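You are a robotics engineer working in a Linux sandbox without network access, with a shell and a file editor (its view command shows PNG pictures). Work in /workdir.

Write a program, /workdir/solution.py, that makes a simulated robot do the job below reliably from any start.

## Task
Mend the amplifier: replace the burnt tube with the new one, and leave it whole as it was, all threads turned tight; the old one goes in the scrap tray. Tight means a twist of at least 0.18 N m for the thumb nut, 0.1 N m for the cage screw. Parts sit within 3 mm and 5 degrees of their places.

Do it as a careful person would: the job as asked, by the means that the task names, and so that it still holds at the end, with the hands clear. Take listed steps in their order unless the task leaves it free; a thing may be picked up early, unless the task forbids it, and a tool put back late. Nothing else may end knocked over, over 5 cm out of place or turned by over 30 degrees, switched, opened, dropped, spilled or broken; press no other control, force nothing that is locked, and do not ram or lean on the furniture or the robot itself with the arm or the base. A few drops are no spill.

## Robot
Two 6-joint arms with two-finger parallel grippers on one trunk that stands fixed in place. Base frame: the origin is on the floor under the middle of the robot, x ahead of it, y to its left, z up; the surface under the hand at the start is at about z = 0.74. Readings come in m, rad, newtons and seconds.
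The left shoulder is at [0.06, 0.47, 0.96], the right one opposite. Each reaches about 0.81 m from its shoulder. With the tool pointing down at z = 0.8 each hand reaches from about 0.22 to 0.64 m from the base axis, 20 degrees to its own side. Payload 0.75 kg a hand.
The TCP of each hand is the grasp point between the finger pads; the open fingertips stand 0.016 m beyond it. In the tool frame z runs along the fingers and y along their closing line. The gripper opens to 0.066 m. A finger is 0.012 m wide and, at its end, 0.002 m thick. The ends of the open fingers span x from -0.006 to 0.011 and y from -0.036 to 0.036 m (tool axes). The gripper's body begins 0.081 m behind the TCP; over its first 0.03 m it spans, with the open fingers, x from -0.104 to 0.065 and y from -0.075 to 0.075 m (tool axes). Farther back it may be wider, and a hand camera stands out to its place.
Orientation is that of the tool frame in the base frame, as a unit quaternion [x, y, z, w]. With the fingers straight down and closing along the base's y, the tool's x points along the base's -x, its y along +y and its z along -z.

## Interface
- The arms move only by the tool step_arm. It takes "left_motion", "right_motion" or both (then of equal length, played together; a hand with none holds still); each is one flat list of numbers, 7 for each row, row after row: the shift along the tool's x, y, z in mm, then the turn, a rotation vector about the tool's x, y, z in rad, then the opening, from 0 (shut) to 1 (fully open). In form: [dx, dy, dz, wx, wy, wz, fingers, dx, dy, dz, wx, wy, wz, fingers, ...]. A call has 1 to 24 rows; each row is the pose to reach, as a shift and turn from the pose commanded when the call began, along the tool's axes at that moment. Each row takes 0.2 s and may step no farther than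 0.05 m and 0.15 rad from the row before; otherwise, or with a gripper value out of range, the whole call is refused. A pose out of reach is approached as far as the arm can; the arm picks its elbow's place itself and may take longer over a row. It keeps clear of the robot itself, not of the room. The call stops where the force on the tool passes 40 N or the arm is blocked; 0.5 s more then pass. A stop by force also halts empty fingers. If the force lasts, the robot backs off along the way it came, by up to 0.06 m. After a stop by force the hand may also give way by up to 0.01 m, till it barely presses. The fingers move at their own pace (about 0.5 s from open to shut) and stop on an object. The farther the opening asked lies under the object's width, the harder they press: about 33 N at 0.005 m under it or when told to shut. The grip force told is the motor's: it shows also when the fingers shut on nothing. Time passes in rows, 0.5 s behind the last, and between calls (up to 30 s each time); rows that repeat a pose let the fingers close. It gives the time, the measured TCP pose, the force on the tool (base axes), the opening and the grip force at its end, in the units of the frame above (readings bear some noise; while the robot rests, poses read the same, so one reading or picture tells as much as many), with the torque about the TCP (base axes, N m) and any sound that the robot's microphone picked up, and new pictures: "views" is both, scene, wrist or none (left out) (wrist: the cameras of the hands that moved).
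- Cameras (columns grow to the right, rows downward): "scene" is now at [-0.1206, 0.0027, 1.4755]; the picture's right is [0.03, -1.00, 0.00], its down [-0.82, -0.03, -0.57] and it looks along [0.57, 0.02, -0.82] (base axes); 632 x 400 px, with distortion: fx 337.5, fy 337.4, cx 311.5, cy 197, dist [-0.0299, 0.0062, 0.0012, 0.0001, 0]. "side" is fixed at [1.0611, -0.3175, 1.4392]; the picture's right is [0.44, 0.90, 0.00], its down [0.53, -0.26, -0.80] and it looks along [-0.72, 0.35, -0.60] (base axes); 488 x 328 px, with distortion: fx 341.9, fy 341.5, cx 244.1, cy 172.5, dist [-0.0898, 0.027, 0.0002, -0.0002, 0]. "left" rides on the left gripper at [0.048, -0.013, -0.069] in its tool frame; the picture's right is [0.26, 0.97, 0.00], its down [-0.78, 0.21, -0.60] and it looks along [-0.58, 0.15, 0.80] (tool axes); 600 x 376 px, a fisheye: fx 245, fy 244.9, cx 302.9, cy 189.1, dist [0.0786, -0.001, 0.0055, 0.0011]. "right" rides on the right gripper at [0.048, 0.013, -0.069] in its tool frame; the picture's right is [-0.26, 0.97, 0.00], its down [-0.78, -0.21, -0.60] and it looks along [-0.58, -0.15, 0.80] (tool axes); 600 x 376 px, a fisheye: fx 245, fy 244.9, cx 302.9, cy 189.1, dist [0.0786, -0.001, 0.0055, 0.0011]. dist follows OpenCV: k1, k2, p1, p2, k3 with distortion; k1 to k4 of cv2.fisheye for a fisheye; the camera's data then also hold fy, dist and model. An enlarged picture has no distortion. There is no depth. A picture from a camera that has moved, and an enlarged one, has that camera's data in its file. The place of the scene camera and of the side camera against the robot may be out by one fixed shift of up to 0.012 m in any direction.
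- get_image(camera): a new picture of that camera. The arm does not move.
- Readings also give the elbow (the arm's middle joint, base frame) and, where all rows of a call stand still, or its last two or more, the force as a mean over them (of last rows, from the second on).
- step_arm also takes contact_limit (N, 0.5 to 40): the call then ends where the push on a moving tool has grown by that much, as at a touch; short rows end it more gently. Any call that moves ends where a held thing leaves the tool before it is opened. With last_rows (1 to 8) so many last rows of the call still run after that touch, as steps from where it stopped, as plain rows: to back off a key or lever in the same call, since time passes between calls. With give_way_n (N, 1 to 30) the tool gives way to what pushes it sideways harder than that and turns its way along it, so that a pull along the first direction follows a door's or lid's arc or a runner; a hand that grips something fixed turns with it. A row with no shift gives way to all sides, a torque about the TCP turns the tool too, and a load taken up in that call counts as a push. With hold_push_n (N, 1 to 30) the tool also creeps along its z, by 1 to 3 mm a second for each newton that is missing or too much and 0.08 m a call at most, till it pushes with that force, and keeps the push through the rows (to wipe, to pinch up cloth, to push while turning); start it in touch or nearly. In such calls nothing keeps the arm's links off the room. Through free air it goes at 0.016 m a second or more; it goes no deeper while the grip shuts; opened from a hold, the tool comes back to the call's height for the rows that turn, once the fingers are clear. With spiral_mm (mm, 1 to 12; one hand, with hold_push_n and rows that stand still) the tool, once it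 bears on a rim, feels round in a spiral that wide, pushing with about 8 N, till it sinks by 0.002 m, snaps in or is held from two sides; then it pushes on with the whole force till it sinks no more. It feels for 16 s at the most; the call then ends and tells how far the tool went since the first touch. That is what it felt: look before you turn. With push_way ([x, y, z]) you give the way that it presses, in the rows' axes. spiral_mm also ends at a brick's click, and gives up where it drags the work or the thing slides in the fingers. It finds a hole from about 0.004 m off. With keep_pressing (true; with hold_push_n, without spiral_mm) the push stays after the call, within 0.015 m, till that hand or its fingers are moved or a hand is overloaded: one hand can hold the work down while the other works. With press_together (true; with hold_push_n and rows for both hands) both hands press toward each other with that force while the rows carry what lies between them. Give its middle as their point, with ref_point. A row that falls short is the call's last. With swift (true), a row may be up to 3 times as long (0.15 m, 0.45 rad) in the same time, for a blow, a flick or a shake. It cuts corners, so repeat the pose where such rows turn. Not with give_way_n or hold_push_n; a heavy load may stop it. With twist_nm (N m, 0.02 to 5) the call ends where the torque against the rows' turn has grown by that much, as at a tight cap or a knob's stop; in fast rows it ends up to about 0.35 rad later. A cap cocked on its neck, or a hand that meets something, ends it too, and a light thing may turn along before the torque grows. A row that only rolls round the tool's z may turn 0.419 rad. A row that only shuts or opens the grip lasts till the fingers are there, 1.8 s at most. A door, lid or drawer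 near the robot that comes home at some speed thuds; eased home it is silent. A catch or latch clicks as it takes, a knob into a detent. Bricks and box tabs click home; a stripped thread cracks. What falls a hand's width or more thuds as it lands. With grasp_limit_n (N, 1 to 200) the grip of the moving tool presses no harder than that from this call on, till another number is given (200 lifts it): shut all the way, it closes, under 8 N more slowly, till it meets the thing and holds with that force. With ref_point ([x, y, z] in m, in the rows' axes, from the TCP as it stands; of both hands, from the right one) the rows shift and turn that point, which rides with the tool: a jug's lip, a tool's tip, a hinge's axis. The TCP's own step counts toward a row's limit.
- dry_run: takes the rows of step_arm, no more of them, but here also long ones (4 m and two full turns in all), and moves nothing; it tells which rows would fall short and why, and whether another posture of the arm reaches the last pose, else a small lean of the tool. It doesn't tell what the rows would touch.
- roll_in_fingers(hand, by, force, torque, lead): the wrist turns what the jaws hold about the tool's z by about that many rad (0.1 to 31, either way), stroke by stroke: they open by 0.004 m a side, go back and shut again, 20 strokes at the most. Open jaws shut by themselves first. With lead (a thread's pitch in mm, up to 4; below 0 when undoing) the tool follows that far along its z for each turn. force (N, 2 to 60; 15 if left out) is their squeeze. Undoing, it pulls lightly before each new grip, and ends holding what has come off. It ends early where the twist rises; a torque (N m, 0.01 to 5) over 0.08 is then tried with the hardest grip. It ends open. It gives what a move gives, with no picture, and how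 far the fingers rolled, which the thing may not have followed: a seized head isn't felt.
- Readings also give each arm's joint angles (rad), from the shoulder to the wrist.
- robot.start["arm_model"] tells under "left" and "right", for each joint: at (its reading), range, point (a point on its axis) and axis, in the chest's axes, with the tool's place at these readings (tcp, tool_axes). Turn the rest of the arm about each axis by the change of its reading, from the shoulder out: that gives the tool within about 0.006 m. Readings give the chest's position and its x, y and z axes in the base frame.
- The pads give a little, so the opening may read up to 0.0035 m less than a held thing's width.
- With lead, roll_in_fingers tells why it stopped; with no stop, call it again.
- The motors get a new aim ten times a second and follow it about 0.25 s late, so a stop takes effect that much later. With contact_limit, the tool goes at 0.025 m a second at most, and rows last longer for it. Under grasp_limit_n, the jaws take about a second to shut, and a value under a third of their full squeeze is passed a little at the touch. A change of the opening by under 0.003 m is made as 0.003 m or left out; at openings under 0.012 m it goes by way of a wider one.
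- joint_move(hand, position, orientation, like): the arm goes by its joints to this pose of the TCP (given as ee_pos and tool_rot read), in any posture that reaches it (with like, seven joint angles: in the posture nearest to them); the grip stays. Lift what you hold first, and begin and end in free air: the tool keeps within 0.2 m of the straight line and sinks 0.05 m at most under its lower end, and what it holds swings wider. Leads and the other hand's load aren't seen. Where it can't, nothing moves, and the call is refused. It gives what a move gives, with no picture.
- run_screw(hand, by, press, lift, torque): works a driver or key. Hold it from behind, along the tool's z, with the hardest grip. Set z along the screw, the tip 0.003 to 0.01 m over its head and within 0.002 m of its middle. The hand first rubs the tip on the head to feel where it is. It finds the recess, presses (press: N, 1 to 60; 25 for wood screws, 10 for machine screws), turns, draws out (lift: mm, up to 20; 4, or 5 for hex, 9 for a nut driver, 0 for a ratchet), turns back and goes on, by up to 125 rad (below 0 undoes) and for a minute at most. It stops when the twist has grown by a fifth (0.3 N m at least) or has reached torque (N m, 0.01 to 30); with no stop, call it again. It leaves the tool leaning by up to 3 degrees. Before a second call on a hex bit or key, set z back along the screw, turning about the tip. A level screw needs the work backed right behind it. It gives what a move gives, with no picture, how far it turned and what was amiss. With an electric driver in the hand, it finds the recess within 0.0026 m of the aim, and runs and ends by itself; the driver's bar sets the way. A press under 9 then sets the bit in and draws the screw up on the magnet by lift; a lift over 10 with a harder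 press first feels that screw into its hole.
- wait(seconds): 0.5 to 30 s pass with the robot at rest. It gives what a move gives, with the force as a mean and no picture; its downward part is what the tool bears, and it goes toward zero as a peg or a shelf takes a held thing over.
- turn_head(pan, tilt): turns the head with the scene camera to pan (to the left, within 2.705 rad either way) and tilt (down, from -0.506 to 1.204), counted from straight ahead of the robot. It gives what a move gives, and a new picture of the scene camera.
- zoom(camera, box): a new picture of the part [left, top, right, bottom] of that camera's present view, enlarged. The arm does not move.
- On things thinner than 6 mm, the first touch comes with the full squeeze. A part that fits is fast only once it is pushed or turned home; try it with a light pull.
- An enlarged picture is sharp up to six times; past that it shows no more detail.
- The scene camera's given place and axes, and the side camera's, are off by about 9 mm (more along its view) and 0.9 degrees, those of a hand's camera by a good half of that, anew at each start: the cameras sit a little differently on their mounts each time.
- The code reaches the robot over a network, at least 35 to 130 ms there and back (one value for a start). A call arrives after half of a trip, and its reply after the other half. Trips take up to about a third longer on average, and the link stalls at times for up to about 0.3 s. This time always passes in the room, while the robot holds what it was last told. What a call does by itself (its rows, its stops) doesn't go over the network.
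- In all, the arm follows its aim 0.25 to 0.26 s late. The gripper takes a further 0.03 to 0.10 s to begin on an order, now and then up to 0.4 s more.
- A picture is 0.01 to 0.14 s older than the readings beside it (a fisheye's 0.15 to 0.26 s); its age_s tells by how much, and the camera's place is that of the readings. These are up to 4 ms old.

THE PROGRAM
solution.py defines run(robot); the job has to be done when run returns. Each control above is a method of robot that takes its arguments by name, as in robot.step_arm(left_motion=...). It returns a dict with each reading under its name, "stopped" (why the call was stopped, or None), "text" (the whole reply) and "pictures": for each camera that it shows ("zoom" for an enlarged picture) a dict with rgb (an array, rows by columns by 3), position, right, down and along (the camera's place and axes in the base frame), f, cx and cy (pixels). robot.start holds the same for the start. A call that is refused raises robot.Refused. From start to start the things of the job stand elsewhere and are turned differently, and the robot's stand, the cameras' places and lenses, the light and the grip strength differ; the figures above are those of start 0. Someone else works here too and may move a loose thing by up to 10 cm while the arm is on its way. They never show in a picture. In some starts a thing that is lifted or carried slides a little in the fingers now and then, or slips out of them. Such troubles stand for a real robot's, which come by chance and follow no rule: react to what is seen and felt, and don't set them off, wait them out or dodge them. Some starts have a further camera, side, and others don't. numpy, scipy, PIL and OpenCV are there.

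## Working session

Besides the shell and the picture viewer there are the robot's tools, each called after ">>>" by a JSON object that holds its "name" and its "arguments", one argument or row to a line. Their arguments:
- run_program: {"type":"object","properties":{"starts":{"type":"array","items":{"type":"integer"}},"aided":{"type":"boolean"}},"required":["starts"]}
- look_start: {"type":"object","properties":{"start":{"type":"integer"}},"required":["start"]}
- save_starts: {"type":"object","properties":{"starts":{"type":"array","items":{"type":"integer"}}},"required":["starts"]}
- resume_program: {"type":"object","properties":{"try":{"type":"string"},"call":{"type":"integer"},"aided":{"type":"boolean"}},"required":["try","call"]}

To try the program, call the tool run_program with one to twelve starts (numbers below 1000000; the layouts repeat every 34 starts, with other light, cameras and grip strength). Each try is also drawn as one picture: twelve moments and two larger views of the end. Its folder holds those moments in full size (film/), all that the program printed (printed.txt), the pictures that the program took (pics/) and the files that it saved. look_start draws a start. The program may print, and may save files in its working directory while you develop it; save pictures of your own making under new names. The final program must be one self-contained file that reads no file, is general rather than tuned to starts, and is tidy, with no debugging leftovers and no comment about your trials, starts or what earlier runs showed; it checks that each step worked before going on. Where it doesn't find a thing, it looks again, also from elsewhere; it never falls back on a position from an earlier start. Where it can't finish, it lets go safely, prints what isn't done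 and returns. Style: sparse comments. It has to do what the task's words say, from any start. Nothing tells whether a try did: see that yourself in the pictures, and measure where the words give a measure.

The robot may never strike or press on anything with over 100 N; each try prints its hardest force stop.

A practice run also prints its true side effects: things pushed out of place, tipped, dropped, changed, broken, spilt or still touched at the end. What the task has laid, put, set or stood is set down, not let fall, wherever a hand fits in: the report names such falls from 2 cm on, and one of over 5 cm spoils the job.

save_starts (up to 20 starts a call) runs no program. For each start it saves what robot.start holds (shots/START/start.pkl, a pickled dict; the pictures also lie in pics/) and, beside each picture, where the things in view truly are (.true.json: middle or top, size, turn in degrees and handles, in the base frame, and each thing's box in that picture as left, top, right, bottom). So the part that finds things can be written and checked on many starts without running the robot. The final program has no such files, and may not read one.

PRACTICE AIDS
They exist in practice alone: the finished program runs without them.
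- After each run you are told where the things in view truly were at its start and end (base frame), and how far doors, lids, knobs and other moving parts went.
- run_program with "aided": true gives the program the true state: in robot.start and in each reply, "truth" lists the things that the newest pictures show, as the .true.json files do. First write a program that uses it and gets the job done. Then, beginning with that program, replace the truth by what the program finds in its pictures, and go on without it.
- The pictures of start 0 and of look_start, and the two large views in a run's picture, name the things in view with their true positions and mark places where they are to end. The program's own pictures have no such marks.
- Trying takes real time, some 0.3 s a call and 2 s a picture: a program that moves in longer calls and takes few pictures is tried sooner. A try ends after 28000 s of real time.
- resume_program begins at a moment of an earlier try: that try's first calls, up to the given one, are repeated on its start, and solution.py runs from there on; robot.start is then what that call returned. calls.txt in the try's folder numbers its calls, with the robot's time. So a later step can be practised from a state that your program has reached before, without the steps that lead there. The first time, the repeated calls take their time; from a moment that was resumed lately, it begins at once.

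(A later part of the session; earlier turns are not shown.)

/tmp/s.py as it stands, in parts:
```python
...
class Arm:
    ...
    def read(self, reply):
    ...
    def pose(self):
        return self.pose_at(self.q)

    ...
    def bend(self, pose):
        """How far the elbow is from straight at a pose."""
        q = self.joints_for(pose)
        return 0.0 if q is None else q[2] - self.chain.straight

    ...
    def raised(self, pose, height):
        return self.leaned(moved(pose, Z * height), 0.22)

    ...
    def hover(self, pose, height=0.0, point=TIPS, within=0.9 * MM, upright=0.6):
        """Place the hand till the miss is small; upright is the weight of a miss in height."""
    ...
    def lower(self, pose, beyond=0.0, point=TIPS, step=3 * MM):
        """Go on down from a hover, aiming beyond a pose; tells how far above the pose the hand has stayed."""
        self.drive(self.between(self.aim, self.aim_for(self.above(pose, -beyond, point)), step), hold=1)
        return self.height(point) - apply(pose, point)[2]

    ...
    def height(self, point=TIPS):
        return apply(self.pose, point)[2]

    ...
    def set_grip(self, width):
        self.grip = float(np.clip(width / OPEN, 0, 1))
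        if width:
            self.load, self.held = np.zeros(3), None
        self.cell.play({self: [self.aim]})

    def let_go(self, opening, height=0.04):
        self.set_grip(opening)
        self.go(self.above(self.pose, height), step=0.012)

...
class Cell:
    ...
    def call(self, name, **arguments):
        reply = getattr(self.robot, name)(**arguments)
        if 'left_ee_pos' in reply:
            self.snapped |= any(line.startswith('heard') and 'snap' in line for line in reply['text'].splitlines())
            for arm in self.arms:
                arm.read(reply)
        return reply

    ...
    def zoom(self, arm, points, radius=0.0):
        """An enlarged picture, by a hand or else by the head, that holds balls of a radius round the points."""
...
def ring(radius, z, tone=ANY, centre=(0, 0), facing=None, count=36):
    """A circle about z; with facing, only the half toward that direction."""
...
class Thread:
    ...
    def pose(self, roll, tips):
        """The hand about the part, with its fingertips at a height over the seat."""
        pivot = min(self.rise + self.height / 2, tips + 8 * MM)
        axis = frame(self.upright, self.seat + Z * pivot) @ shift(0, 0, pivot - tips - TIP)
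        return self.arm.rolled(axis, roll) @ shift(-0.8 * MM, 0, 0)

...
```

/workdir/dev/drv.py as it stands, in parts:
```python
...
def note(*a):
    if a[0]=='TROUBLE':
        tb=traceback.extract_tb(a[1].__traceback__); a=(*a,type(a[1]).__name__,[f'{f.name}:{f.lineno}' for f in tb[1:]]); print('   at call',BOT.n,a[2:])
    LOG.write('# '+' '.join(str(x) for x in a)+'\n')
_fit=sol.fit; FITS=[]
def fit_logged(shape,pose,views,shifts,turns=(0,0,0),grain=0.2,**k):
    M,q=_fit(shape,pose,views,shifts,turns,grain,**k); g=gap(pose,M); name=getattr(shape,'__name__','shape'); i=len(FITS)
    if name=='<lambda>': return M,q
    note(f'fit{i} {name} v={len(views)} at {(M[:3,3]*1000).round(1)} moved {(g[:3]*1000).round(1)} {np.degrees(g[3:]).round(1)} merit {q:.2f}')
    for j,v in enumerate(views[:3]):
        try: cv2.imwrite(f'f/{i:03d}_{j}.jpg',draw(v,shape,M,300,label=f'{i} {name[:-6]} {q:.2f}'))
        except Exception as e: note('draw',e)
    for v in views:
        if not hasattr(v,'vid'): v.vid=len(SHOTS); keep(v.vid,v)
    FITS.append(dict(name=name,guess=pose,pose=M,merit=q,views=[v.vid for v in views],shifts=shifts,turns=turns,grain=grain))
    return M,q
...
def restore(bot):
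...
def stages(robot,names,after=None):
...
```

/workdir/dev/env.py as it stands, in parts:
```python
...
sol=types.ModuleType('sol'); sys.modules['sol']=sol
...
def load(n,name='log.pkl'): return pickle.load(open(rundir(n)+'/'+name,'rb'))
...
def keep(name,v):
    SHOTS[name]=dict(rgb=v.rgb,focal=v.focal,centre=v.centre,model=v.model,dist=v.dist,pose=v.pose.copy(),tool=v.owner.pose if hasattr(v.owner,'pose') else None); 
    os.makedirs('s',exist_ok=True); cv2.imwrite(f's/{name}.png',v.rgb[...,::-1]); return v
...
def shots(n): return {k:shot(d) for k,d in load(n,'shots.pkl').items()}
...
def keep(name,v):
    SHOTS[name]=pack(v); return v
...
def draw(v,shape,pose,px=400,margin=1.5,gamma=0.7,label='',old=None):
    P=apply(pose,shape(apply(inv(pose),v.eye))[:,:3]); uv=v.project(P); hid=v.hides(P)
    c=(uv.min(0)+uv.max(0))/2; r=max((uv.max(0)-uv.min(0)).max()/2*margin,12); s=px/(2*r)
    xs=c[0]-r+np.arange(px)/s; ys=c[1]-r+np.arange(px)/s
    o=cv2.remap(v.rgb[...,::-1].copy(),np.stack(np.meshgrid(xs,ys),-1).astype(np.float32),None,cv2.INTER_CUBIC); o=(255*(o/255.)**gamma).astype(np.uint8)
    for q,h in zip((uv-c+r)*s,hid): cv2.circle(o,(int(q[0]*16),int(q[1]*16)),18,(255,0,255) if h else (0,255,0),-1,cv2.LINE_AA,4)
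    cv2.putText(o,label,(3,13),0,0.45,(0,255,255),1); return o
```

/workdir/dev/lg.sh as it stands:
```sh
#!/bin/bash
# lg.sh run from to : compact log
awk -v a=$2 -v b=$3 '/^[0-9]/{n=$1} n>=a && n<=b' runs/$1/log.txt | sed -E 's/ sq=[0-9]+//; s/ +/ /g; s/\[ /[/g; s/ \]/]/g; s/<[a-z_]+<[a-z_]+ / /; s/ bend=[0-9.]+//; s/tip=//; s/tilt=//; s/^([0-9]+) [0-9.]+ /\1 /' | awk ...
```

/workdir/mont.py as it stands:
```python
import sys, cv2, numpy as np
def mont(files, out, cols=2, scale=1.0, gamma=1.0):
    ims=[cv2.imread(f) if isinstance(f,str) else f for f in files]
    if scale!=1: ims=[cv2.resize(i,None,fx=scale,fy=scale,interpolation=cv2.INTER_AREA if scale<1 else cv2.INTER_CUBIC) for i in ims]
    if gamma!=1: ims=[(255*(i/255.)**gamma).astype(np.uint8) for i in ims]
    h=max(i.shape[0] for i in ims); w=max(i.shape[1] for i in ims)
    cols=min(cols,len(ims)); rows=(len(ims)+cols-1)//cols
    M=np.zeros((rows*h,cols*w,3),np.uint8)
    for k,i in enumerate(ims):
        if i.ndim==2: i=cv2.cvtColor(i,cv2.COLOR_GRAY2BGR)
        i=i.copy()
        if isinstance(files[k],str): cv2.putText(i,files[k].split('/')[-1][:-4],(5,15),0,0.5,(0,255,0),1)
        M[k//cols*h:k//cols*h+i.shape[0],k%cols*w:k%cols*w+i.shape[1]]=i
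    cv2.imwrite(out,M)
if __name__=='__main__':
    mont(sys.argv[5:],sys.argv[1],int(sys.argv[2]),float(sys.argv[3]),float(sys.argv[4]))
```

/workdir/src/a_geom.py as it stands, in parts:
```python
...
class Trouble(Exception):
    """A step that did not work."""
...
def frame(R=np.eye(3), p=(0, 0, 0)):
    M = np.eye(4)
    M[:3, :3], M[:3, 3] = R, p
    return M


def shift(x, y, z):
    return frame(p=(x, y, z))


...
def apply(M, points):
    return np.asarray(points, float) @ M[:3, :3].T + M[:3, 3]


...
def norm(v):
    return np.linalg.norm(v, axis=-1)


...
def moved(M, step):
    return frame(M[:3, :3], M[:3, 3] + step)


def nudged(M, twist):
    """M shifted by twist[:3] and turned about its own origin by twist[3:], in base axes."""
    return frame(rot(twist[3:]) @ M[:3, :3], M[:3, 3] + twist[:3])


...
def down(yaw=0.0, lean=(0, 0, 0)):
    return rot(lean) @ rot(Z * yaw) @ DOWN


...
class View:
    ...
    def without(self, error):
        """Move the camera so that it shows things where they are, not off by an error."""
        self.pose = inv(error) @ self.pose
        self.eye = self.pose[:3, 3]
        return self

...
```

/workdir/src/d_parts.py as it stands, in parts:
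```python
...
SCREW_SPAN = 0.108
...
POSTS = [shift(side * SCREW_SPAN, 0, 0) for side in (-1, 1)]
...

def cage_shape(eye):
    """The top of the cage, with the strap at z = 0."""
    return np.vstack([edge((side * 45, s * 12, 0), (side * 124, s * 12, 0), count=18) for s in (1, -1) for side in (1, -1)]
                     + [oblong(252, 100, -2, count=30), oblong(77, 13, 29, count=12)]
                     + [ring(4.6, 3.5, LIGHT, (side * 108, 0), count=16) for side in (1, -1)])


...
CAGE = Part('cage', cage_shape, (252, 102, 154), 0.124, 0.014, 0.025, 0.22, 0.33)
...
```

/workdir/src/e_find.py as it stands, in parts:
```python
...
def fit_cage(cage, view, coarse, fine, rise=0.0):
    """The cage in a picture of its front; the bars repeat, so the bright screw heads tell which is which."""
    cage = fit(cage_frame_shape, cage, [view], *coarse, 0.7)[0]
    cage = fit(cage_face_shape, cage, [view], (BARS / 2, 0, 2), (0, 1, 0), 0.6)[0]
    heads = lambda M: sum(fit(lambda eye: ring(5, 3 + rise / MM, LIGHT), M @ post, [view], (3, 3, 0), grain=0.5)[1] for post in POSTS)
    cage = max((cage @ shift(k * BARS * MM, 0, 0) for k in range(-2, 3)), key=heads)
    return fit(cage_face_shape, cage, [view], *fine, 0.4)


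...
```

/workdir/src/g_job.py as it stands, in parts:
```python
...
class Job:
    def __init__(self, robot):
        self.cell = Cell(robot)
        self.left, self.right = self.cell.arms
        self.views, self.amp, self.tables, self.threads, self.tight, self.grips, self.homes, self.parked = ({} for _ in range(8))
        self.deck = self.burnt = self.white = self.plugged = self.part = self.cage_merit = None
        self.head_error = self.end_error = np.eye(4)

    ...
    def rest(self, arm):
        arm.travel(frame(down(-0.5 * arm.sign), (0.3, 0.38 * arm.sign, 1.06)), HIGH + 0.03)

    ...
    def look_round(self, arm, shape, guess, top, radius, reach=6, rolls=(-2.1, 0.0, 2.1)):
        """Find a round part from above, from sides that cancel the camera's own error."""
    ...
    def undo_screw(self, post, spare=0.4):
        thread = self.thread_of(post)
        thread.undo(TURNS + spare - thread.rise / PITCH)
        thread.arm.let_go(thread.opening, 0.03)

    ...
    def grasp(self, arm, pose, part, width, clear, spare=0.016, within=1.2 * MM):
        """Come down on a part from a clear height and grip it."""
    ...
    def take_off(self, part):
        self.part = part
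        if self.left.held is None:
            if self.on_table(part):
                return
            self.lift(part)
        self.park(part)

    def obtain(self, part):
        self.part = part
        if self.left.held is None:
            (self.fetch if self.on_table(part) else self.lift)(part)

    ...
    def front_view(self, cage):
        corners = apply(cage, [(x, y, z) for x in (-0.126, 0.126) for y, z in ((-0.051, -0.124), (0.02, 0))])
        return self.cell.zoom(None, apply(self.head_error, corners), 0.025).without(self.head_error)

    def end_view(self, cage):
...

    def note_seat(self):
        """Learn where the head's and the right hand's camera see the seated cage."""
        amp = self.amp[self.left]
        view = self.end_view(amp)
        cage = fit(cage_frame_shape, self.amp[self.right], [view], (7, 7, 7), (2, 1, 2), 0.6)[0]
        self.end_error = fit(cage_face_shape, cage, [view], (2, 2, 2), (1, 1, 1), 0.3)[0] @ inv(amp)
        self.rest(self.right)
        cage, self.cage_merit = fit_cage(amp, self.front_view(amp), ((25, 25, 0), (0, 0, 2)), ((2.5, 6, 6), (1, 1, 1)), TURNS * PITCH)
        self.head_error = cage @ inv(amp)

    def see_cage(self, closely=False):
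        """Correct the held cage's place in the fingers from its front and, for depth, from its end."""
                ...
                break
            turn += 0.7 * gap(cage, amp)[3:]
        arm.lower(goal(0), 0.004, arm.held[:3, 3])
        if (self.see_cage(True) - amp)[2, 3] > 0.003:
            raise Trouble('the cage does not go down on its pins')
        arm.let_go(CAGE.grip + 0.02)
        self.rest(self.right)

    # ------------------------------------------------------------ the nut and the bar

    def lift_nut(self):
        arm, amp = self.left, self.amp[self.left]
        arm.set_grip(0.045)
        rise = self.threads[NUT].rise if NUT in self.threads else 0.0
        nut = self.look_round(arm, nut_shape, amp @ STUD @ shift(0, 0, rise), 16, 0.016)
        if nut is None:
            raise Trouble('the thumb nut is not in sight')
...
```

View /workdir/v/a.png

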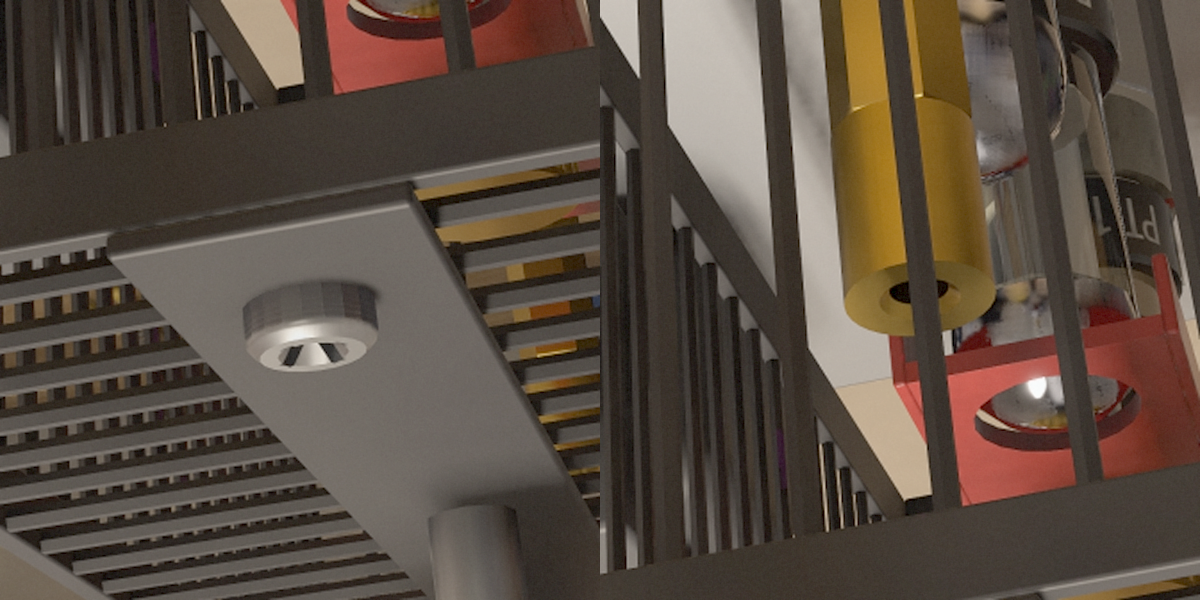

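```bash
cd /workdir && cat > /tmp/t.py <<'E'
exec(open('/workdir/dev/env.py').read())
ims=[]
for r in ('059_start113','059_start147','065_start103','059_start106','065_start299','065_start263'):
    F=pickle.load(open(f'runs/{r}/fits.pkl','rb')); S=pickle.load(open(f'runs/{r}/shots.pkl','rb'))
    f=[f for f in F if f['name']=='cage_front_shape'][-1]
    ims.append(cv2.resize(S[f['views'][0]]['rgb'][...,::-1],(632,400)))
mont(ims,'v/a.png',2,1,0.7)
E
rm -f v/a.png; python /tmp/t.py
```

```text
(no output)
```

View /workdir/v/a.png

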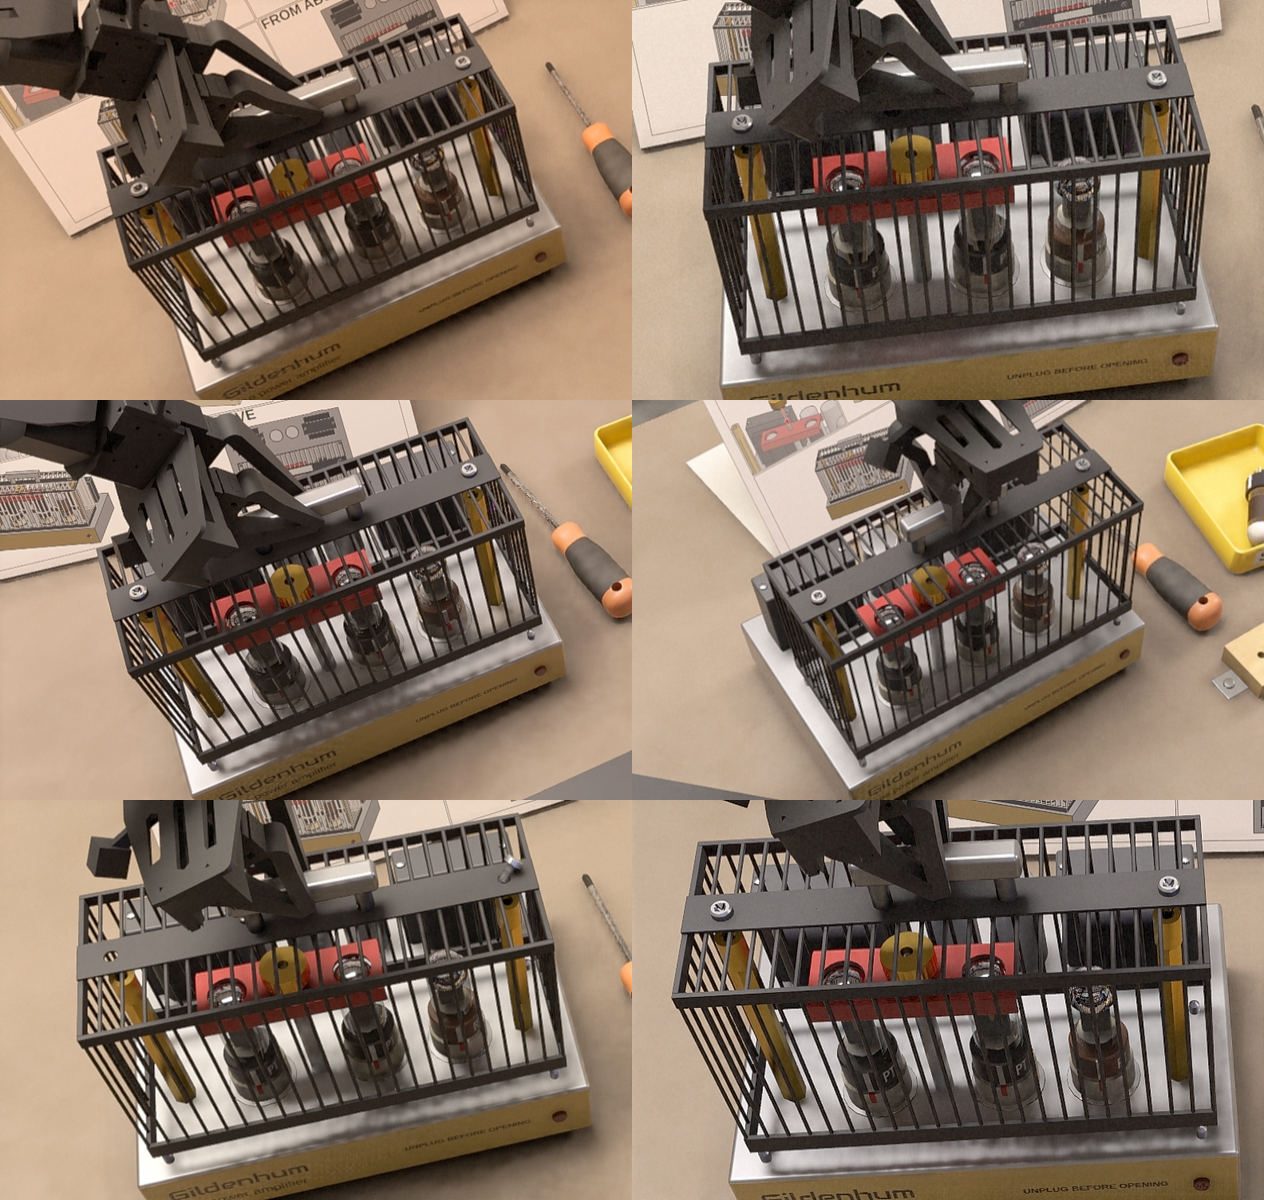

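```bash
cd /workdir && cat > solution.py <<'E'
exec(open('/workdir/dev/drv.py').read())
def tr(job,tag):
    r=job.cell.call('get_image',camera='scene'); T=[t for t in r.get('truth') or [] if t['name'] in ('tube cage','cage screw')]
    print(tag,[((np.array(t['centre'])*1000-[459,60,873] if t['name']=='tube cage' else np.array(t['centre'])*1000-[459,168 if t['centre'][1]>0.06 else -48,916]).round().astype(int).tolist(),t['tilt']) for t in T])
def off(job):
    job.head_error=job.end_error=np.eye(4); job.cage_merit=None; job.take_off(sol.CAGE)
def on(self):
    arm, amp = self.left, self.amp[self.left]
    self.obtain(CAGE)
    arm.load, turn = Z * 3.0, np.zeros(3)
    goal = lambda up, front=0.0,side=0: nudged(amp, np.r_[Z * up - front * amp[:3, 1]+side*amp[:3,0], turn]) @ inv(arm.held)
    top = goal(0.145, 0.005)
    arm.go(arm.raised(arm.pose, (top - arm.pose)[2, 3]), step=0.02)
    arm.go(arm.raised(moved(top, (arm.pose - top)[:3, 3] * [0.4, 0.4, 0]), 0), top, step=0.02, hold=2)
    self.see_cage()
    arm.bias = np.zeros(3)
    arm.go(goal(0.145, 0.005), goal(0.035, 0.004), step=0.012, hold=2)
    self.see_cage(True)
    k=0
    for side,front,low in ((0,0,5),(0.0015,0,5),(-0.0015,0,5),(0,0.0018,5),(0,-0.0018,5),(0.002,0,-1)):
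        pt=arm.held[:3,3]
        arm.hover(goal(0.018,front,side), point=pt, within=0.7 * MM, upright=0.25); c=self.see_cage(True); turn+=0.7*gap(c,amp)[3:]
        tr(self,f'hover {side} {front} {(gap(amp,c)[:3]*1000).round(1)}')
        h=0.011
        while arm.height(pt)-amp[2,3]>low*MM+MM and h>-0.008:
            arm.lower(goal(h,front,side),0,pt); h-=0.002
            tr(self,f'   {(gap(amp,arm.pose@arm.held)[:3]*1000).round(1)}')
        c=arm.pose@arm.held
        for p in (0,1): keep(f'h{k}_{p}',self.cell.zoom(None,apply(self.head_error@c@POSTS[p],Z*0.002),0.02))
        k+=1
    arm.let_go(CAGE.grip+0.02); self.rest(self.right); tr(self,'end')
    arm.set_grip(0.04); self.look_round(arm,screw_shape,amp@POSTS[0],4,0.014)
def run(robot): stages(robot,[off,on])
E
```

```text
(no output)
```

>>> {"name": "resume_program", "arguments": {
  "try": "065_start218",
  "call": 142,
  "aided": true
}}

```text
start 218: the program ran to its end; ended at 452 s after 139 calls; force stops 0; side effects: none; picture: runs/069_start218/film.png
truly, at the start (base frame, m): tube retainer bar middle [0.459, 0.084, 0.879], turned -90.0 degrees; tube cage middle [0.459, 0.06, 0.873], turned -90.0 degrees; rectifier tube middle [0.459, -0.006, 0.838], turned -90.0 degrees; tube middle [0.459, 0.048, 0.842], turned -90.0 degrees; tube middle [0.388, -0.091, 0.755], turned 53.0 degrees; thumb nut middle [0.459, 0.084, 0.893], turned -90.0 degrees; cage screw middle [0.459, 0.168, 0.916], turned -90.0 degrees; burnt tube middle [0.459, 0.12, 0.842], turned -90.0 degrees; scrap top [0.575, -0.272, 0.744], turned -108.0 degrees; cross screwdriver middle [0.529, -0.148, 0.755], turned 0.0 degrees; tube power amplifier middle [0.495, 0.06, 0.829], turned -90.0 degrees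; scrap tray middle [0.575, -0.272, 0.756], turned -108.0 degrees
truly, at the end (base frame, m): tube retainer bar middle [0.459, 0.084, 0.879], turned -90.0 degrees; tube cage middle [0.459, 0.06, 0.873], turned -90.0 degrees; rectifier tube middle [0.459, -0.006, 0.838], turned -90.0 degrees; tube middle [0.459, 0.048, 0.842], turned -90.0 degrees; tube middle [0.388, -0.091, 0.756], turned 53.0 degrees; thumb nut middle [0.459, 0.084, 0.893], turned -90.0 degrees; cage screw middle [0.459, 0.168, 0.922], turned 78.0 degrees; cage screw middle [0.459, -0.048, 0.922], turned 70.0 degrees; burnt tube middle [0.459, 0.12, 0.842], turned -90.0 degrees; scrap top [0.575, -0.272, 0.744], turned -108.0 degrees; tube power amplifier middle [0.495, 0.06, 0.829], turned -90.0 degrees; cross screwdriver middle [0.529, -0.148, 0.755], turned 0.0 degrees; scrap tray middle [0.575, -0.272, 0.756], turned -108.0 degrees; leaflet middle [0.714, 0.128, 0.873], turned -93.0 degrees
restored /workdir/runs/065_start218/ck_279.2_u1.pkl
off ok t=327 n=24 real=35
hover 0 0 [ 0.1 -0.  20.7] [([1, 0, 20], 0), ([0, -1, 19], 0), ([1, 1, 20], 0)]
   [ 0.7  0.3 11.8] [([1, 0, 12], 0), ([1, -1, 11], 0), ([1, 1, 12], 0)]
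   [ 0.2  0.5 10. ] [([1, 0, 10], 0), ([1, -1, 9], 0), ([0, 1, 10], 0)]
   [0.1 0.5 6.2] [([1, 0, 6], 0), ([0, 0, 6], 0), ([0, 0, 6], 0)]
hover 0.0015 0 [-0.9 -3.9 14.8] [([1, -5, 14], 2), ([0, -5, 12], 2), ([2, -5, 17], 2)]
   [-0.8 -0.9  8.2] [([0, -1, 8], 1), ([1, 0, 9], 1), ([0, -1, 9], 17)]
   [-0.2 -0.4  6.3] [([0, -1, 6], 1), ([0, 0, 7], 1), ([0, 0, 9], 23)]
   [-0.3 -0.6  5.3] [([0, -1, 5], 1), ([0, 0, 6], 0), ([0, 0, 9], 26)]
   [-0.2 -0.7  2.8] [([0, -1, 2], 1), ([0, 0, 6], 0), ([0, 1, 8], 35)]
   [-0.2 -0.6  1.4] [([0, -1, 1], 1), ([0, 0, 6], 0), ([1, 2, 8], 46)]
hover -0.0015 0 [-0.1  0.9 16. ] [([0, 0, 15], 1), ([2, 1, 13], 1), ([1, -1, 18], 1)]
   [ 0.5  3.7 12. ] [([1, 5, 12], 2), ([1, 4, 15], 2), ([3, 3, 10], 2)]
   [ 0.6  3.6 11.8] [([1, 4, 12], 2), ([1, 4, 15], 2), ([3, 3, 10], 2)]
   [ 0.7  3.5 11.7] [([1, 4, 12], 2), ([1, 4, 15], 2), ([3, 3, 10], 3)]
   [ 1.5  2.7 11. ] [([2, 4, 11], 1), ([1, 4, 15], 2), ([3, 3, 10], 0)]
   [ 1.9  2.7 10.3] [([2, 3, 10], 1), ([2, 3, 12], 1), ([3, 3, 10], 0)]
   [1.9 2.1 7.2] [([2, 1, 7], 0), ([2, 2, 10], 6), ([1, 1, 10], 20)]
   [1.5 1.4 3.5] [([1, 0, 3], 1), ([1, -1, 9], 37), ([0, -1, 9], 40)]
hover 0 0.0018 [-3.1 -2.3 21.8] [([-3, -3, 21], 1), ([-3, -4, 21], 1), ([-1, -2, 21], 1)]
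   [-1.3  2.3 12.7] [([-1, 3, 13], 1), ([0, 1, 15], 1), ([0, 3, 10], 1)]
   [-1.4  2.4 11.4] [([-1, 3, 11], 1), ([0, 1, 14], 1), ([0, 1, 10], 12)]
   [-0.4  2.  11. ] [([0, 3, 11], 1), ([1, 0, 13], 1), ([0, 1, 9], 12)]
   [-0.2  1.6 10. ] [([0, 2, 10], 1), ([1, 0, 12], 1), ([0, 0, 9], 11)]
   [0.1 1.9 8.7] [([0, 2, 9], 1), ([1, 0, 10], 1), ([0, 1, 9], 11)]
   [-0.2  1.5  5.5] [([0, 0, 5], 0), ([0, 0, 6], 0), ([0, 0, 6], 0)]
FAILED Lost('something has slipped out of the left hand') t=452 n=139 ['on:22', 'hover:238', 'place_logged:37', 'place:228', 'drive:277', 'play:362']
```

```bash
cd /workdir && cat dev/key2.py | head -20; cat > /tmp/t.py <<'E'
exec(open('/workdir/dev/drv.py').read())
import os
os.chdir('/workdir/runs/069_start218'); LOG=open('/dev/null','w')
class B: clock=327.0
job=restore(B); S=shots(69); amp=job.amp[job.left]; ims=[]
for k in range(4):
    for p in (0,1):
        v=S[f'h{k}_{p}'].without(job.head_error); head=amp@POSTS[p]@shift(0,0,0.006)
        out=[]
        for sh in (screw_shape,lambda eye: ring(5,3,LIGHT)):
            M,q=_fit(sh,head,[v],(9,9,0),grain=0.4); out.append(((M-head)[:2,3].round(4)*1000,round(q,2)))
        print(k,p,out); ims.append(draw(v,screw_shape,head,300))
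os.chdir('/workdir'); mont(ims,'v/a.png',4)
E
rm -f v/a.png; python /tmp/t.py
```

```text
exec(open('/workdir/dev/drv.py').read())
import json
def pic(d,n):
    k=sum(1 for l in open(d+'/calls.txt') if l.split()[-1]=='zoom' and int(l.split()[0])<n); f=sorted(_g.glob(d+'/pics/*_zoom.json'),key=lambda f:int(f.split('/')[-1].split('_')[0]))[k]
    j=json.load(open(f)); j['rgb']=cv2.imread(f[:-4]+'png')[...,::-1].copy(); return View(j)
class B: clock=None; start=None
ims=[]
for d in runs(59)+runs(54):
    ck=_g.glob(d+'/ck_*new.pkl')
    if not ck: continue
    b=B(); b.clock=float(ck[0].split('ck_')[1].split('_')[0]); start_no=lambda:int(d.split('start')[-1]); job=restore(b)
    L=open(d+'/log.txt').read().splitlines(); i=[k for k,l in enumerate(L) if l.startswith('# snap new')][0]; v=pic(d,int(L[i-1].split()[0])); print(L[i][10:])
    for k in (0,1):
        guess=job.head_error@job.deck@SOCKETS[k]
        M,q=_fit(tube_key_shape,guess,[v],(4,4,0),(0,0,12),0.25); g=gap(guess,M)
        print('   ',k,(g[:3]*1000).round(1),np.degrees(g[5]).round(1),round(q,2))
        if k==0: ims.append(draw(v,tube_key_shape,M,300,1.8,label=d[5:]))
mont(ims,'v/a.png',6,0.9)
restored /workdir/runs/069_start218/ck_327.0_off.pkl
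0 0 [(array([0.6, 0.9]), 0.7), (array([0.1, 0.7]), 0.75)]
0 1 [(array([0.4, 0.2]), 0.7), (array([-0.4,  0.2]), 0.78)]
1 0 [(array([0.4, 1. ]), 0.69), (array([0. , 0.7]), 0.75)]
1 1 [(array([ 5. , -1.7]), 0.41), (array([1.9, 4.8]), 0.58)]
2 0 [(array([ 1.5, -2.8]), 0.57), (array([-0.2, -3.7]), 0.49)]
2 1 [(array([1.2, 0.6]), 0.21), (array([-1.2, -4.5]), 0.56)]
3 0 [(array([-0.1,  1. ]), 0.71), (array([-0.2,  0.6]), 0.77)]
3 1 [(array([0.3, 0.2]), 0.71), (array([-0.3,  0.2]), 0.78)]
```

View /workdir/v/a.png

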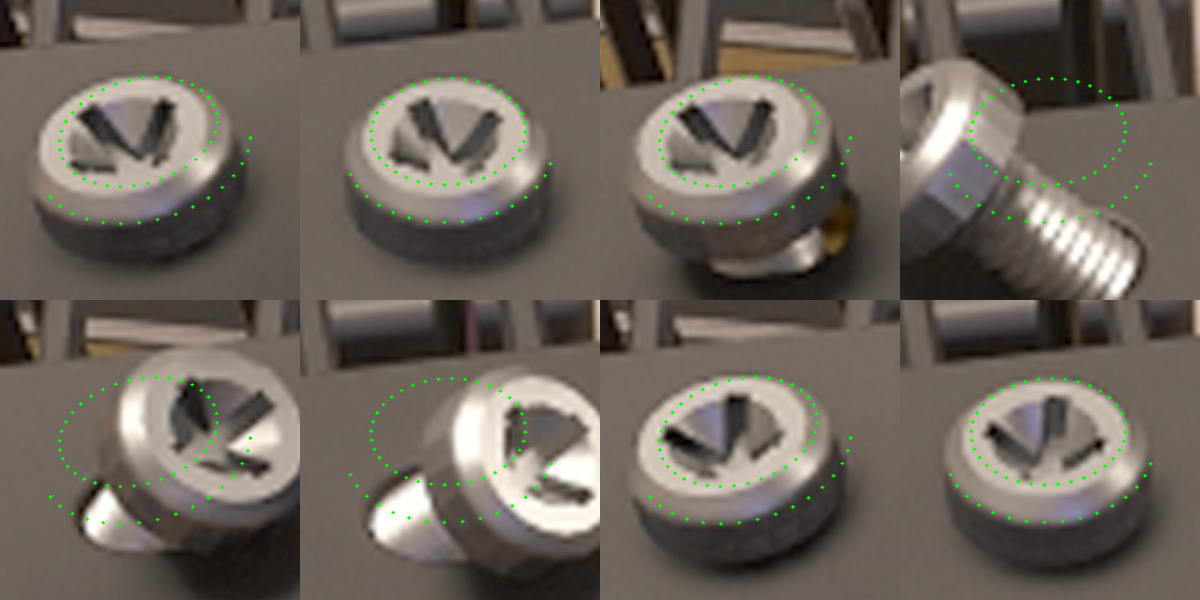

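```bash
cd /workdir && python - <<'E'
s=open('src/g_job.py').read()
i=s.index('    def note_seat'); j=s.index('    # ------------------------------------------------------------ the nut and the bar')
s=s[:i]+'''    def screw_heads(self):
        """Where the head camera sees the heads of the loose screws."""
        heads = [self.amp[self.left] @ post @ shift(0, 0, TURNS * PITCH) for post in POSTS]
        views = [self.cell.zoom(None, apply(self.head_error, head[:3, 3]), 0.02).without(self.head_error) for head in heads]
        return np.array([fit(head_shape, head, [view], (9, 9, 0), grain=0.4)[0][:3, 3] for head, view in zip(heads, views)])

    def note_seat(self):
        """Learn where the head's and the right hand's camera see the seated cage and its screws."""
        amp = self.amp[self.left]
        view = self.end_view(amp)
        cage = fit(cage_frame_shape, self.amp[self.right], [view], (7, 7, 7), (2, 1, 2), 0.6)[0]
        self.end_error = fit(cage_face_shape, cage, [view], (2, 2, 2), (1, 1, 1), 0.3)[0] @ inv(amp)
        self.rest(self.right)
        cage, self.cage_merit = fit_cage(amp, self.front_view(amp), ((25, 25, 0), (0, 0, 2)), ((2.5, 6, 6), (1, 1, 1)), TURNS * PITCH)
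        self.head_error = cage @ inv(amp)
        self.heads = self.screw_heads()

    def see_cage(self, closely=True):
        """Correct the held cage's place in the fingers from its front and, for depth, from its end."""
        arm = self.left
        cage = arm.pose @ arm.held
        views = ([self.end_view(cage)] if closely else []) + [self.front_view(cage)]
        cage, merit = fit_cage(cage, views[-1], ((14, 0, 14), (0, 6, 0)), ((2, 0, 2), (0.6, 1, 1)))
        if closely:
            cage = fit(cage_frame_shape, cage, views, (2, 7, 7), (2.5, 1, 1.5), 0.6)[0]
            cage, merit = fit(cage_face_shape, cage, views, (2, 2, 2), (1, 1, 1), 0.3)
        if merit > 0.6 * self.cage_merit:
            arm.held = inv(arm.pose) @ cage
        return arm.pose @ arm.held

    def unseat_cage(self):
        """Grip the seated cage and raise it off its pins."""
        arm, amp = self.left, self.amp[self.left]
        grips = [shift(0, 0, 0.022) @ frame(rot(-Y * lean) @ DOWN) for lean in np.arange(0, 0.85, 0.02)]
        self.grips[CAGE] = next((g for g in grips if arm.bend(moved(amp @ g, Z * 0.145)) > 0.75), grips[-1])
        self.grasp(arm, amp @ self.grips[CAGE], amp, CAGE.grip, 0.026, 0.024, 2 * MM)
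        seated, arm.load = arm.pose, Z * 3.0
        arm.go(moved(seated, Z * 0.018), step=0.004, hold=1)
        if (arm.pose - seated)[2, 3] < 0.008:
            arm.go(seated, step=0.004)
            arm.let_go(CAGE.grip + 0.02)
            for post in (0, 1):
                self.undo_screw(post, 1.5)
            raise Trouble('the cage was held down')
        return seated

    def lift_cage(self):
        self.rest(self.right)
        if self.heads is None:
            self.note_seat()
        seated = self.unseat_cage()
        self.left.go(*[moved(seated, Z * up - 0.004 * self.amp[self.left][:3, 1]) for up in (0.04, 0.145)], step=0.012)

    def cage_goal(self, up, front=0.0, turn=np.zeros(3)):
        """The hand's pose that puts the held cage so far above and in front of its seat."""
        amp = self.amp[self.left]
        return nudged(amp, np.r_[Z * up - front * amp[:3, 1], turn]) @ inv(self.left.held)

    def seat_cage(self):
        """Line the held cage up just over its pins and lower it; tells whether it went down."""
        arm, amp, turn = self.left, self.amp[self.left], np.zeros(3)
        points = [(x, 0, z) for x in (-SCREW_SPAN, SCREW_SPAN) for z in (-0.012, -0.07)]
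        self.see_cage()
        for attempt in range(8):
            arm.hover(self.cage_goal(0.018, 0, turn), point=arm.held[:3, 3], within=0.9 * MM, upright=0.25)
            cage = self.see_cage()
            note('off', ((apply(cage, points) - apply(amp, points)) * 1000).round(1).tolist(), np.degrees(gap(cage, amp)[3:]))
            if norm((apply(cage, points) - apply(amp, points))[:, :2]).max() < (0.9 + 0.12 * attempt) * MM:
                break
            turn += 0.7 * gap(cage, amp)[3:]
        arm.lower(self.cage_goal(0, 0, turn), 0.004, arm.held[:3, 3])
        return (self.see_cage() - amp)[2, 3] < 0.003

    def cage_on(self):
        arm = self.left
        self.rest(self.right)
        self.obtain(CAGE)
        arm.load, top = Z * 3.0, self.cage_goal(0.145, 0.005)
        arm.go(arm.raised(arm.pose, (top - arm.pose)[2, 3]), step=0.02)
        arm.go(arm.raised(moved(top, (arm.pose - top)[:3, 3] * [0.4, 0.4, 0]), 0), top, step=0.02, hold=2)
        self.see_cage(False)
        arm.bias = np.zeros(3)
        arm.go(self.cage_goal(0.145, 0.005), self.cage_goal(0.035, 0.004), step=0.012, hold=2)
        for _ in range(6):
            if not self.seat_cage():
                arm.go(moved(arm.pose, Z * 0.018), step=0.004, hold=1)
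                continue
            arm.let_go(CAGE.grip + 0.02)
            off = norm(self.screw_heads() - self.heads)
            note('heads', off * 1000)
            if off.max() < 2 * MM:
                return self.rest(self.right)
            # A screw that has missed its hole leans over; it hangs straight again once the cage is raised.
            self.unseat_cage()
        raise Trouble('the cage and its screws do not go down into place')

'''+s[j:]
s=s.replace("self.part = self.cage_merit = None","self.part = self.cage_merit = self.heads = None")
open('src/g_job.py','w').write(s)
s=open('src/d_parts.py').read()
s=s.replace('''def cage_shape(eye):''','''def head_shape(eye):
    """The bright top of a screw's head, from afar."""
    return ring(5, 3, LIGHT)


def cage_shape(eye):''')
open('src/d_parts.py','w').write(s)
s=open('src/e_find.py').read()
a="fit(lambda eye: ring(5, 3 + rise / MM, LIGHT), M @ post, [view]"
assert a in s
s=s.replace(a,"fit(head_shape, M @ post @ shift(0, 0, rise), [view]")
open('src/e_find.py','w').write(s)
s=open('dev/drv.py').read()
s=s.replace("if name=='<lambda>': return M,q","if name=='<lambda>' or (name=='head_shape' and shifts[0]<5): return M,q")
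open('dev/drv.py','w').write(s)
E
cat > solution.py <<'E'
exec(open('/workdir/dev/drv.py').read())
def tr(job,tag):
    r=job.cell.call('get_image',camera='scene'); T=[t for t in r.get('truth') or [] if t['name'] in ('tube cage','cage screw')]
    print(tag,[((np.array(t['centre'])*1000-[459,60,873] if t['name']=='tube cage' else np.array(t['centre'])*1000-[459,168 if t['centre'][1]>0.06 else -48,916]).round().astype(int).tolist(),t['tilt']) for t in T])
def off(job):
    job.head_error=job.end_error=np.eye(4); job.heads=None; job.take_off(sol.CAGE)
OFF=[(0.0018,0),(0,0.002),(-0.0018,0),(0,-0.002),(0,0),(0,0)]; K=[-1]
_goal=sol.Job.cage_goal; _seat=sol.Job.seat_cage; _un=sol.Job.unseat_cage
def goal(job,up,front=0.0,turn=np.zeros(3)):
    M=_goal(job,up,front,turn)
    return moved(M,np.r_[OFF[K[0]],0]) if up==0 else M
def seat(job):
    K[0]+=1; tr(job,'up'); r=_seat(job); tr(job,f'down {r}'); return r
def un(job):
    tr(job,'before'); return _un(job)
sol.Job.cage_goal=goal; sol.Job.seat_cage=seat; sol.Job.unseat_cage=un
def on(job):
    job.cage_on()
    while K[0]<3: job.cage_on()
    tr(job,'end')
def run(robot): stages(robot,[off,on])
E
```

```text
(no output)
```

>>> {"name": "resume_program", "arguments": {
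  "try": "065_start218",
  "call": 142,
  "aided": true
}}

```text
start 218: the program ran to its end; ended at 396 s after 73 calls; force stops 1, the hardest at 40 N; side effects: pa cage is still touched; picture: runs/070_start218/film.png
truly, at the start (base frame, m): tube retainer bar middle [0.459, 0.084, 0.879], turned -90.0 degrees; tube cage middle [0.459, 0.06, 0.873], turned -90.0 degrees; rectifier tube middle [0.459, -0.006, 0.838], turned -90.0 degrees; tube middle [0.459, 0.048, 0.842], turned -90.0 degrees; tube middle [0.388, -0.091, 0.755], turned 53.0 degrees; thumb nut middle [0.459, 0.084, 0.893], turned -90.0 degrees; cage screw middle [0.459, 0.168, 0.916], turned -90.0 degrees; burnt tube middle [0.459, 0.12, 0.842], turned -90.0 degrees; scrap top [0.575, -0.272, 0.744], turned -108.0 degrees; cross screwdriver middle [0.529, -0.148, 0.755], turned 0.0 degrees; tube power amplifier middle [0.495, 0.06, 0.829], turned -90.0 degrees; scrap tray middle [0.575, -0.272, 0.756], turned -108.0 degrees
truly, at the end (base frame, m): tube retainer bar middle [0.459, 0.084, 0.879], turned -90.0 degrees; tube cage middle [0.459, 0.061, 0.879], turned -90.0 degrees; rectifier tube middle [0.459, -0.006, 0.838], turned -90.0 degrees; tube middle [0.459, 0.048, 0.842], turned -90.0 degrees; tube middle [0.388, -0.091, 0.756], turned 53.0 degrees; thumb nut middle [0.459, 0.084, 0.893], turned -90.0 degrees; cage screw middle [0.459, 0.168, 0.922], turned 11.0 degrees; cage screw middle [0.459, -0.048, 0.924], turned 13.0 degrees; burnt tube middle [0.459, 0.12, 0.842], turned -90.0 degrees; scrap top [0.575, -0.272, 0.744], turned -108.0 degrees; tube power amplifier middle [0.495, 0.06, 0.829], turned -90.0 degrees; cross screwdriver middle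 [0.529, -0.148, 0.755], turned 0.0 degrees; scrap tray middle [0.575, -0.272, 0.756], turned -108.0 degrees; leaflet middle [0.714, 0.128, 0.873], turned -93.0 degrees
restored /workdir/runs/065_start218/ck_279.2_u1.pkl
before [([0, 0, 0], 0), ([0, 0, 6], 0), ([0, 0, 6], 0)]
off ok t=327 n=27 real=38
up [([-5, -3, 40], 1), ([-6, -3, 39], 1), ([-5, -2, 41], 1)]
down False [([2, 0, 7], 1), ([0, 0, 6], 0), ([5, 0, 10], 0)]
up [([1, 1, 7], 1), ([0, 0, 6], 0), ([3, 0, 10], 6)]
FAILED Trouble('stopped in row 4 (left hand): the force on the tool passed its limit at 40 N (the readings are from after the stop)') t=396 n=73 ['on:18', 'cage_on:420', 'seat:13', 'seat_cage:400', 'hover:238', 'place_logged:37', 'place:228', 'drive:285']
```

```bash
cd /workdir && dev/lg.sh 070_start218 50 80 | grep -v "fit\|zoom\|get_image" | cut -c1-200; grep "cage_face" runs/070_start218/log.txt | tail -9 | cut -c1-130; cat > /tmp/t.py <<'E'
exec(open('/workdir/dev/env.py').read())
S=shots(70); ks=[k for k in S if isinstance(k,int)]
mont([S[k].rgb[...,::-1] for k in ks[-4:]],'v/a.png',2,1,0.6)
E
rm -f v/a.png; python /tmp/t.py
```

```text
50 r set_grip n=1 [302.8 -378.8 1043.3] [0.1 -0.2] q6=-0.143 w=66.1 F=[-2. -1.6 0.4] 
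51 r go n=13 [435.9 -151.9 953.5] [-0.2 19.6] q6=-1.106 w=66.1 F=[3.9 0. 6.8] 
54 l place n=6 [456.5 60.1 954.8] [0.4 -36.] q6=-1.367 w=13.7 F=[-3. 1.7 -0.4]  miss [0.8 0.5 -3.8] bias [0.4 0.2 -3.4]
55 l place n=7 [456.9 59.5 951.7] [0.2 -36.1] q6=-1.377 w=13.7 F=[-6.2 4.3 -1.]  miss [0.5 1. -0.7] bias [0.6 0.8 -3.7]
56 l place n=7 [456.8 59.2 950.4] [0.2 -36.1] q6=-1.377 w=13.7 F=[-7.4 2.7 -1.9]  miss [0.6 1.4 0.6] bias [0.9 1.7 -3.4]
57 l place n=7 [456.9 60.8 948.7] [0.1 -36.2] q6=-1.386 w=13.7 F=[4.5 -1.7 1.1]  miss [0.5 -0.2 2.3] bias [1.1 1.7 -1.4]
# off [[-0.2, 0.2, 14.7], [-0.1, -0.6, 14.7], [-0.6, 0.2, 17.6], [-0.4, -0.6, 17.6]] [0.7737 0.115 0.0927]
60 l lower n=8 [459.9 60.6 939.3] [0.2 -36.5] q6=-1.405 w=13.7 F=[3.2 -0.5 10.] 
64 l go<cage_on n=6 [457.7 62.6 942.2] [-0.4 -35.5] q6=-1.368 w=13.7 F=[-11.6 3.7 -28.7] 
68 l place n=6 [457.3 63.1 944.4] [-0.6 -34.4] q6=-1.340 w=13.7 F=[3.4 -1.6 -0.9]  miss [0.1 -2.5 7.6] bias [1.1 -0.6 5.4]
69 l place n=7 [458.5 63.8 948.2] [-0.6 -34.2] q6=-1.326 w=13.7 F=[2.5 1.5 -3.9]  miss [-1.1 -3.3 3.7] bias [0.5 -3.5 8.8]
70 l place n=7 [458.1 62.2 950.] [-0.5 -34.1] q6=-1.318 w=13.7 F=[6.4 -0.1 -2.]  miss [-0.7 -1.7 1.9] bias [0.1 -4.9 10.4]
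71 l place n=7 [458.6 63.4 951.] [-0.5 -33.5] q6=-1.300 w=13.7 F=[-0.7 4.8 -3.7]  miss [-1.2 -3.1 0.9] bias [-0.7 -7.7 10.9]
72 l place n=7 [459.2 63.2 951.3] [-0.3 -33.4] q6=-1.292 w=13.7 F=[0.2 5.4 -1.6]  miss [-1.8 -2.9 0.6] bias [-2.2 -10.3 11.2]
73 l place n=7 [456.8 64. 951.6] [-0.7 -32.6] q6=-1.290 w=13.7 F=[7. -4.4 1.3] stops so far: 1, the hardest at 40 N | stopped in row 4 (left hand): the force on the tool 
# fit18 cage_face_shape v=1 at [456.1  66.3 934.9] moved [-0.  -0.2  0. ] [-0.  0.  0.] merit 0.61
# fit19 cage_face_shape v=1 at [456.1  66.3 934.8] moved [-0.   0.1 -0.1] [-0.  -0.  -0.1] merit 0.62
# fit21 cage_face_shape v=2 at [456.2  66.2 934.4] moved [-0.2  0.   0.1] [ 0.1 -0.1  0.2] merit 0.59
# fit23 cage_face_shape v=1 at [459.1  67.3 924.9] moved [ 0.  -0.4  0.2] [ 0.1  0.  -0. ] merit 0.62
# fit24 cage_face_shape v=1 at [459.1  67.2 924.9] moved [ 0.  -0.1  0.1] [0.2 0.3 0.3] merit 0.64
# fit26 cage_face_shape v=2 at [459.   67.  924.7] moved [ 0.  -0.1  0.1] [0.1 0.  0. ] merit 0.60
# fit28 cage_face_shape v=1 at [456.6  67.7 927.6] moved [-0.   0.7  0.2] [-0.4 -0.   0. ] merit 0.59
# fit29 cage_face_shape v=1 at [456.6  67.6 927.5] moved [-0.  -0.  -0.1] [-0.2 -0.4 -0.5] merit 0.64
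# fit31 cage_face_shape v=2 at [456.9  67.5 926.3] moved [0. 0. 0.] [0. 0. 0.] merit 0.62
```

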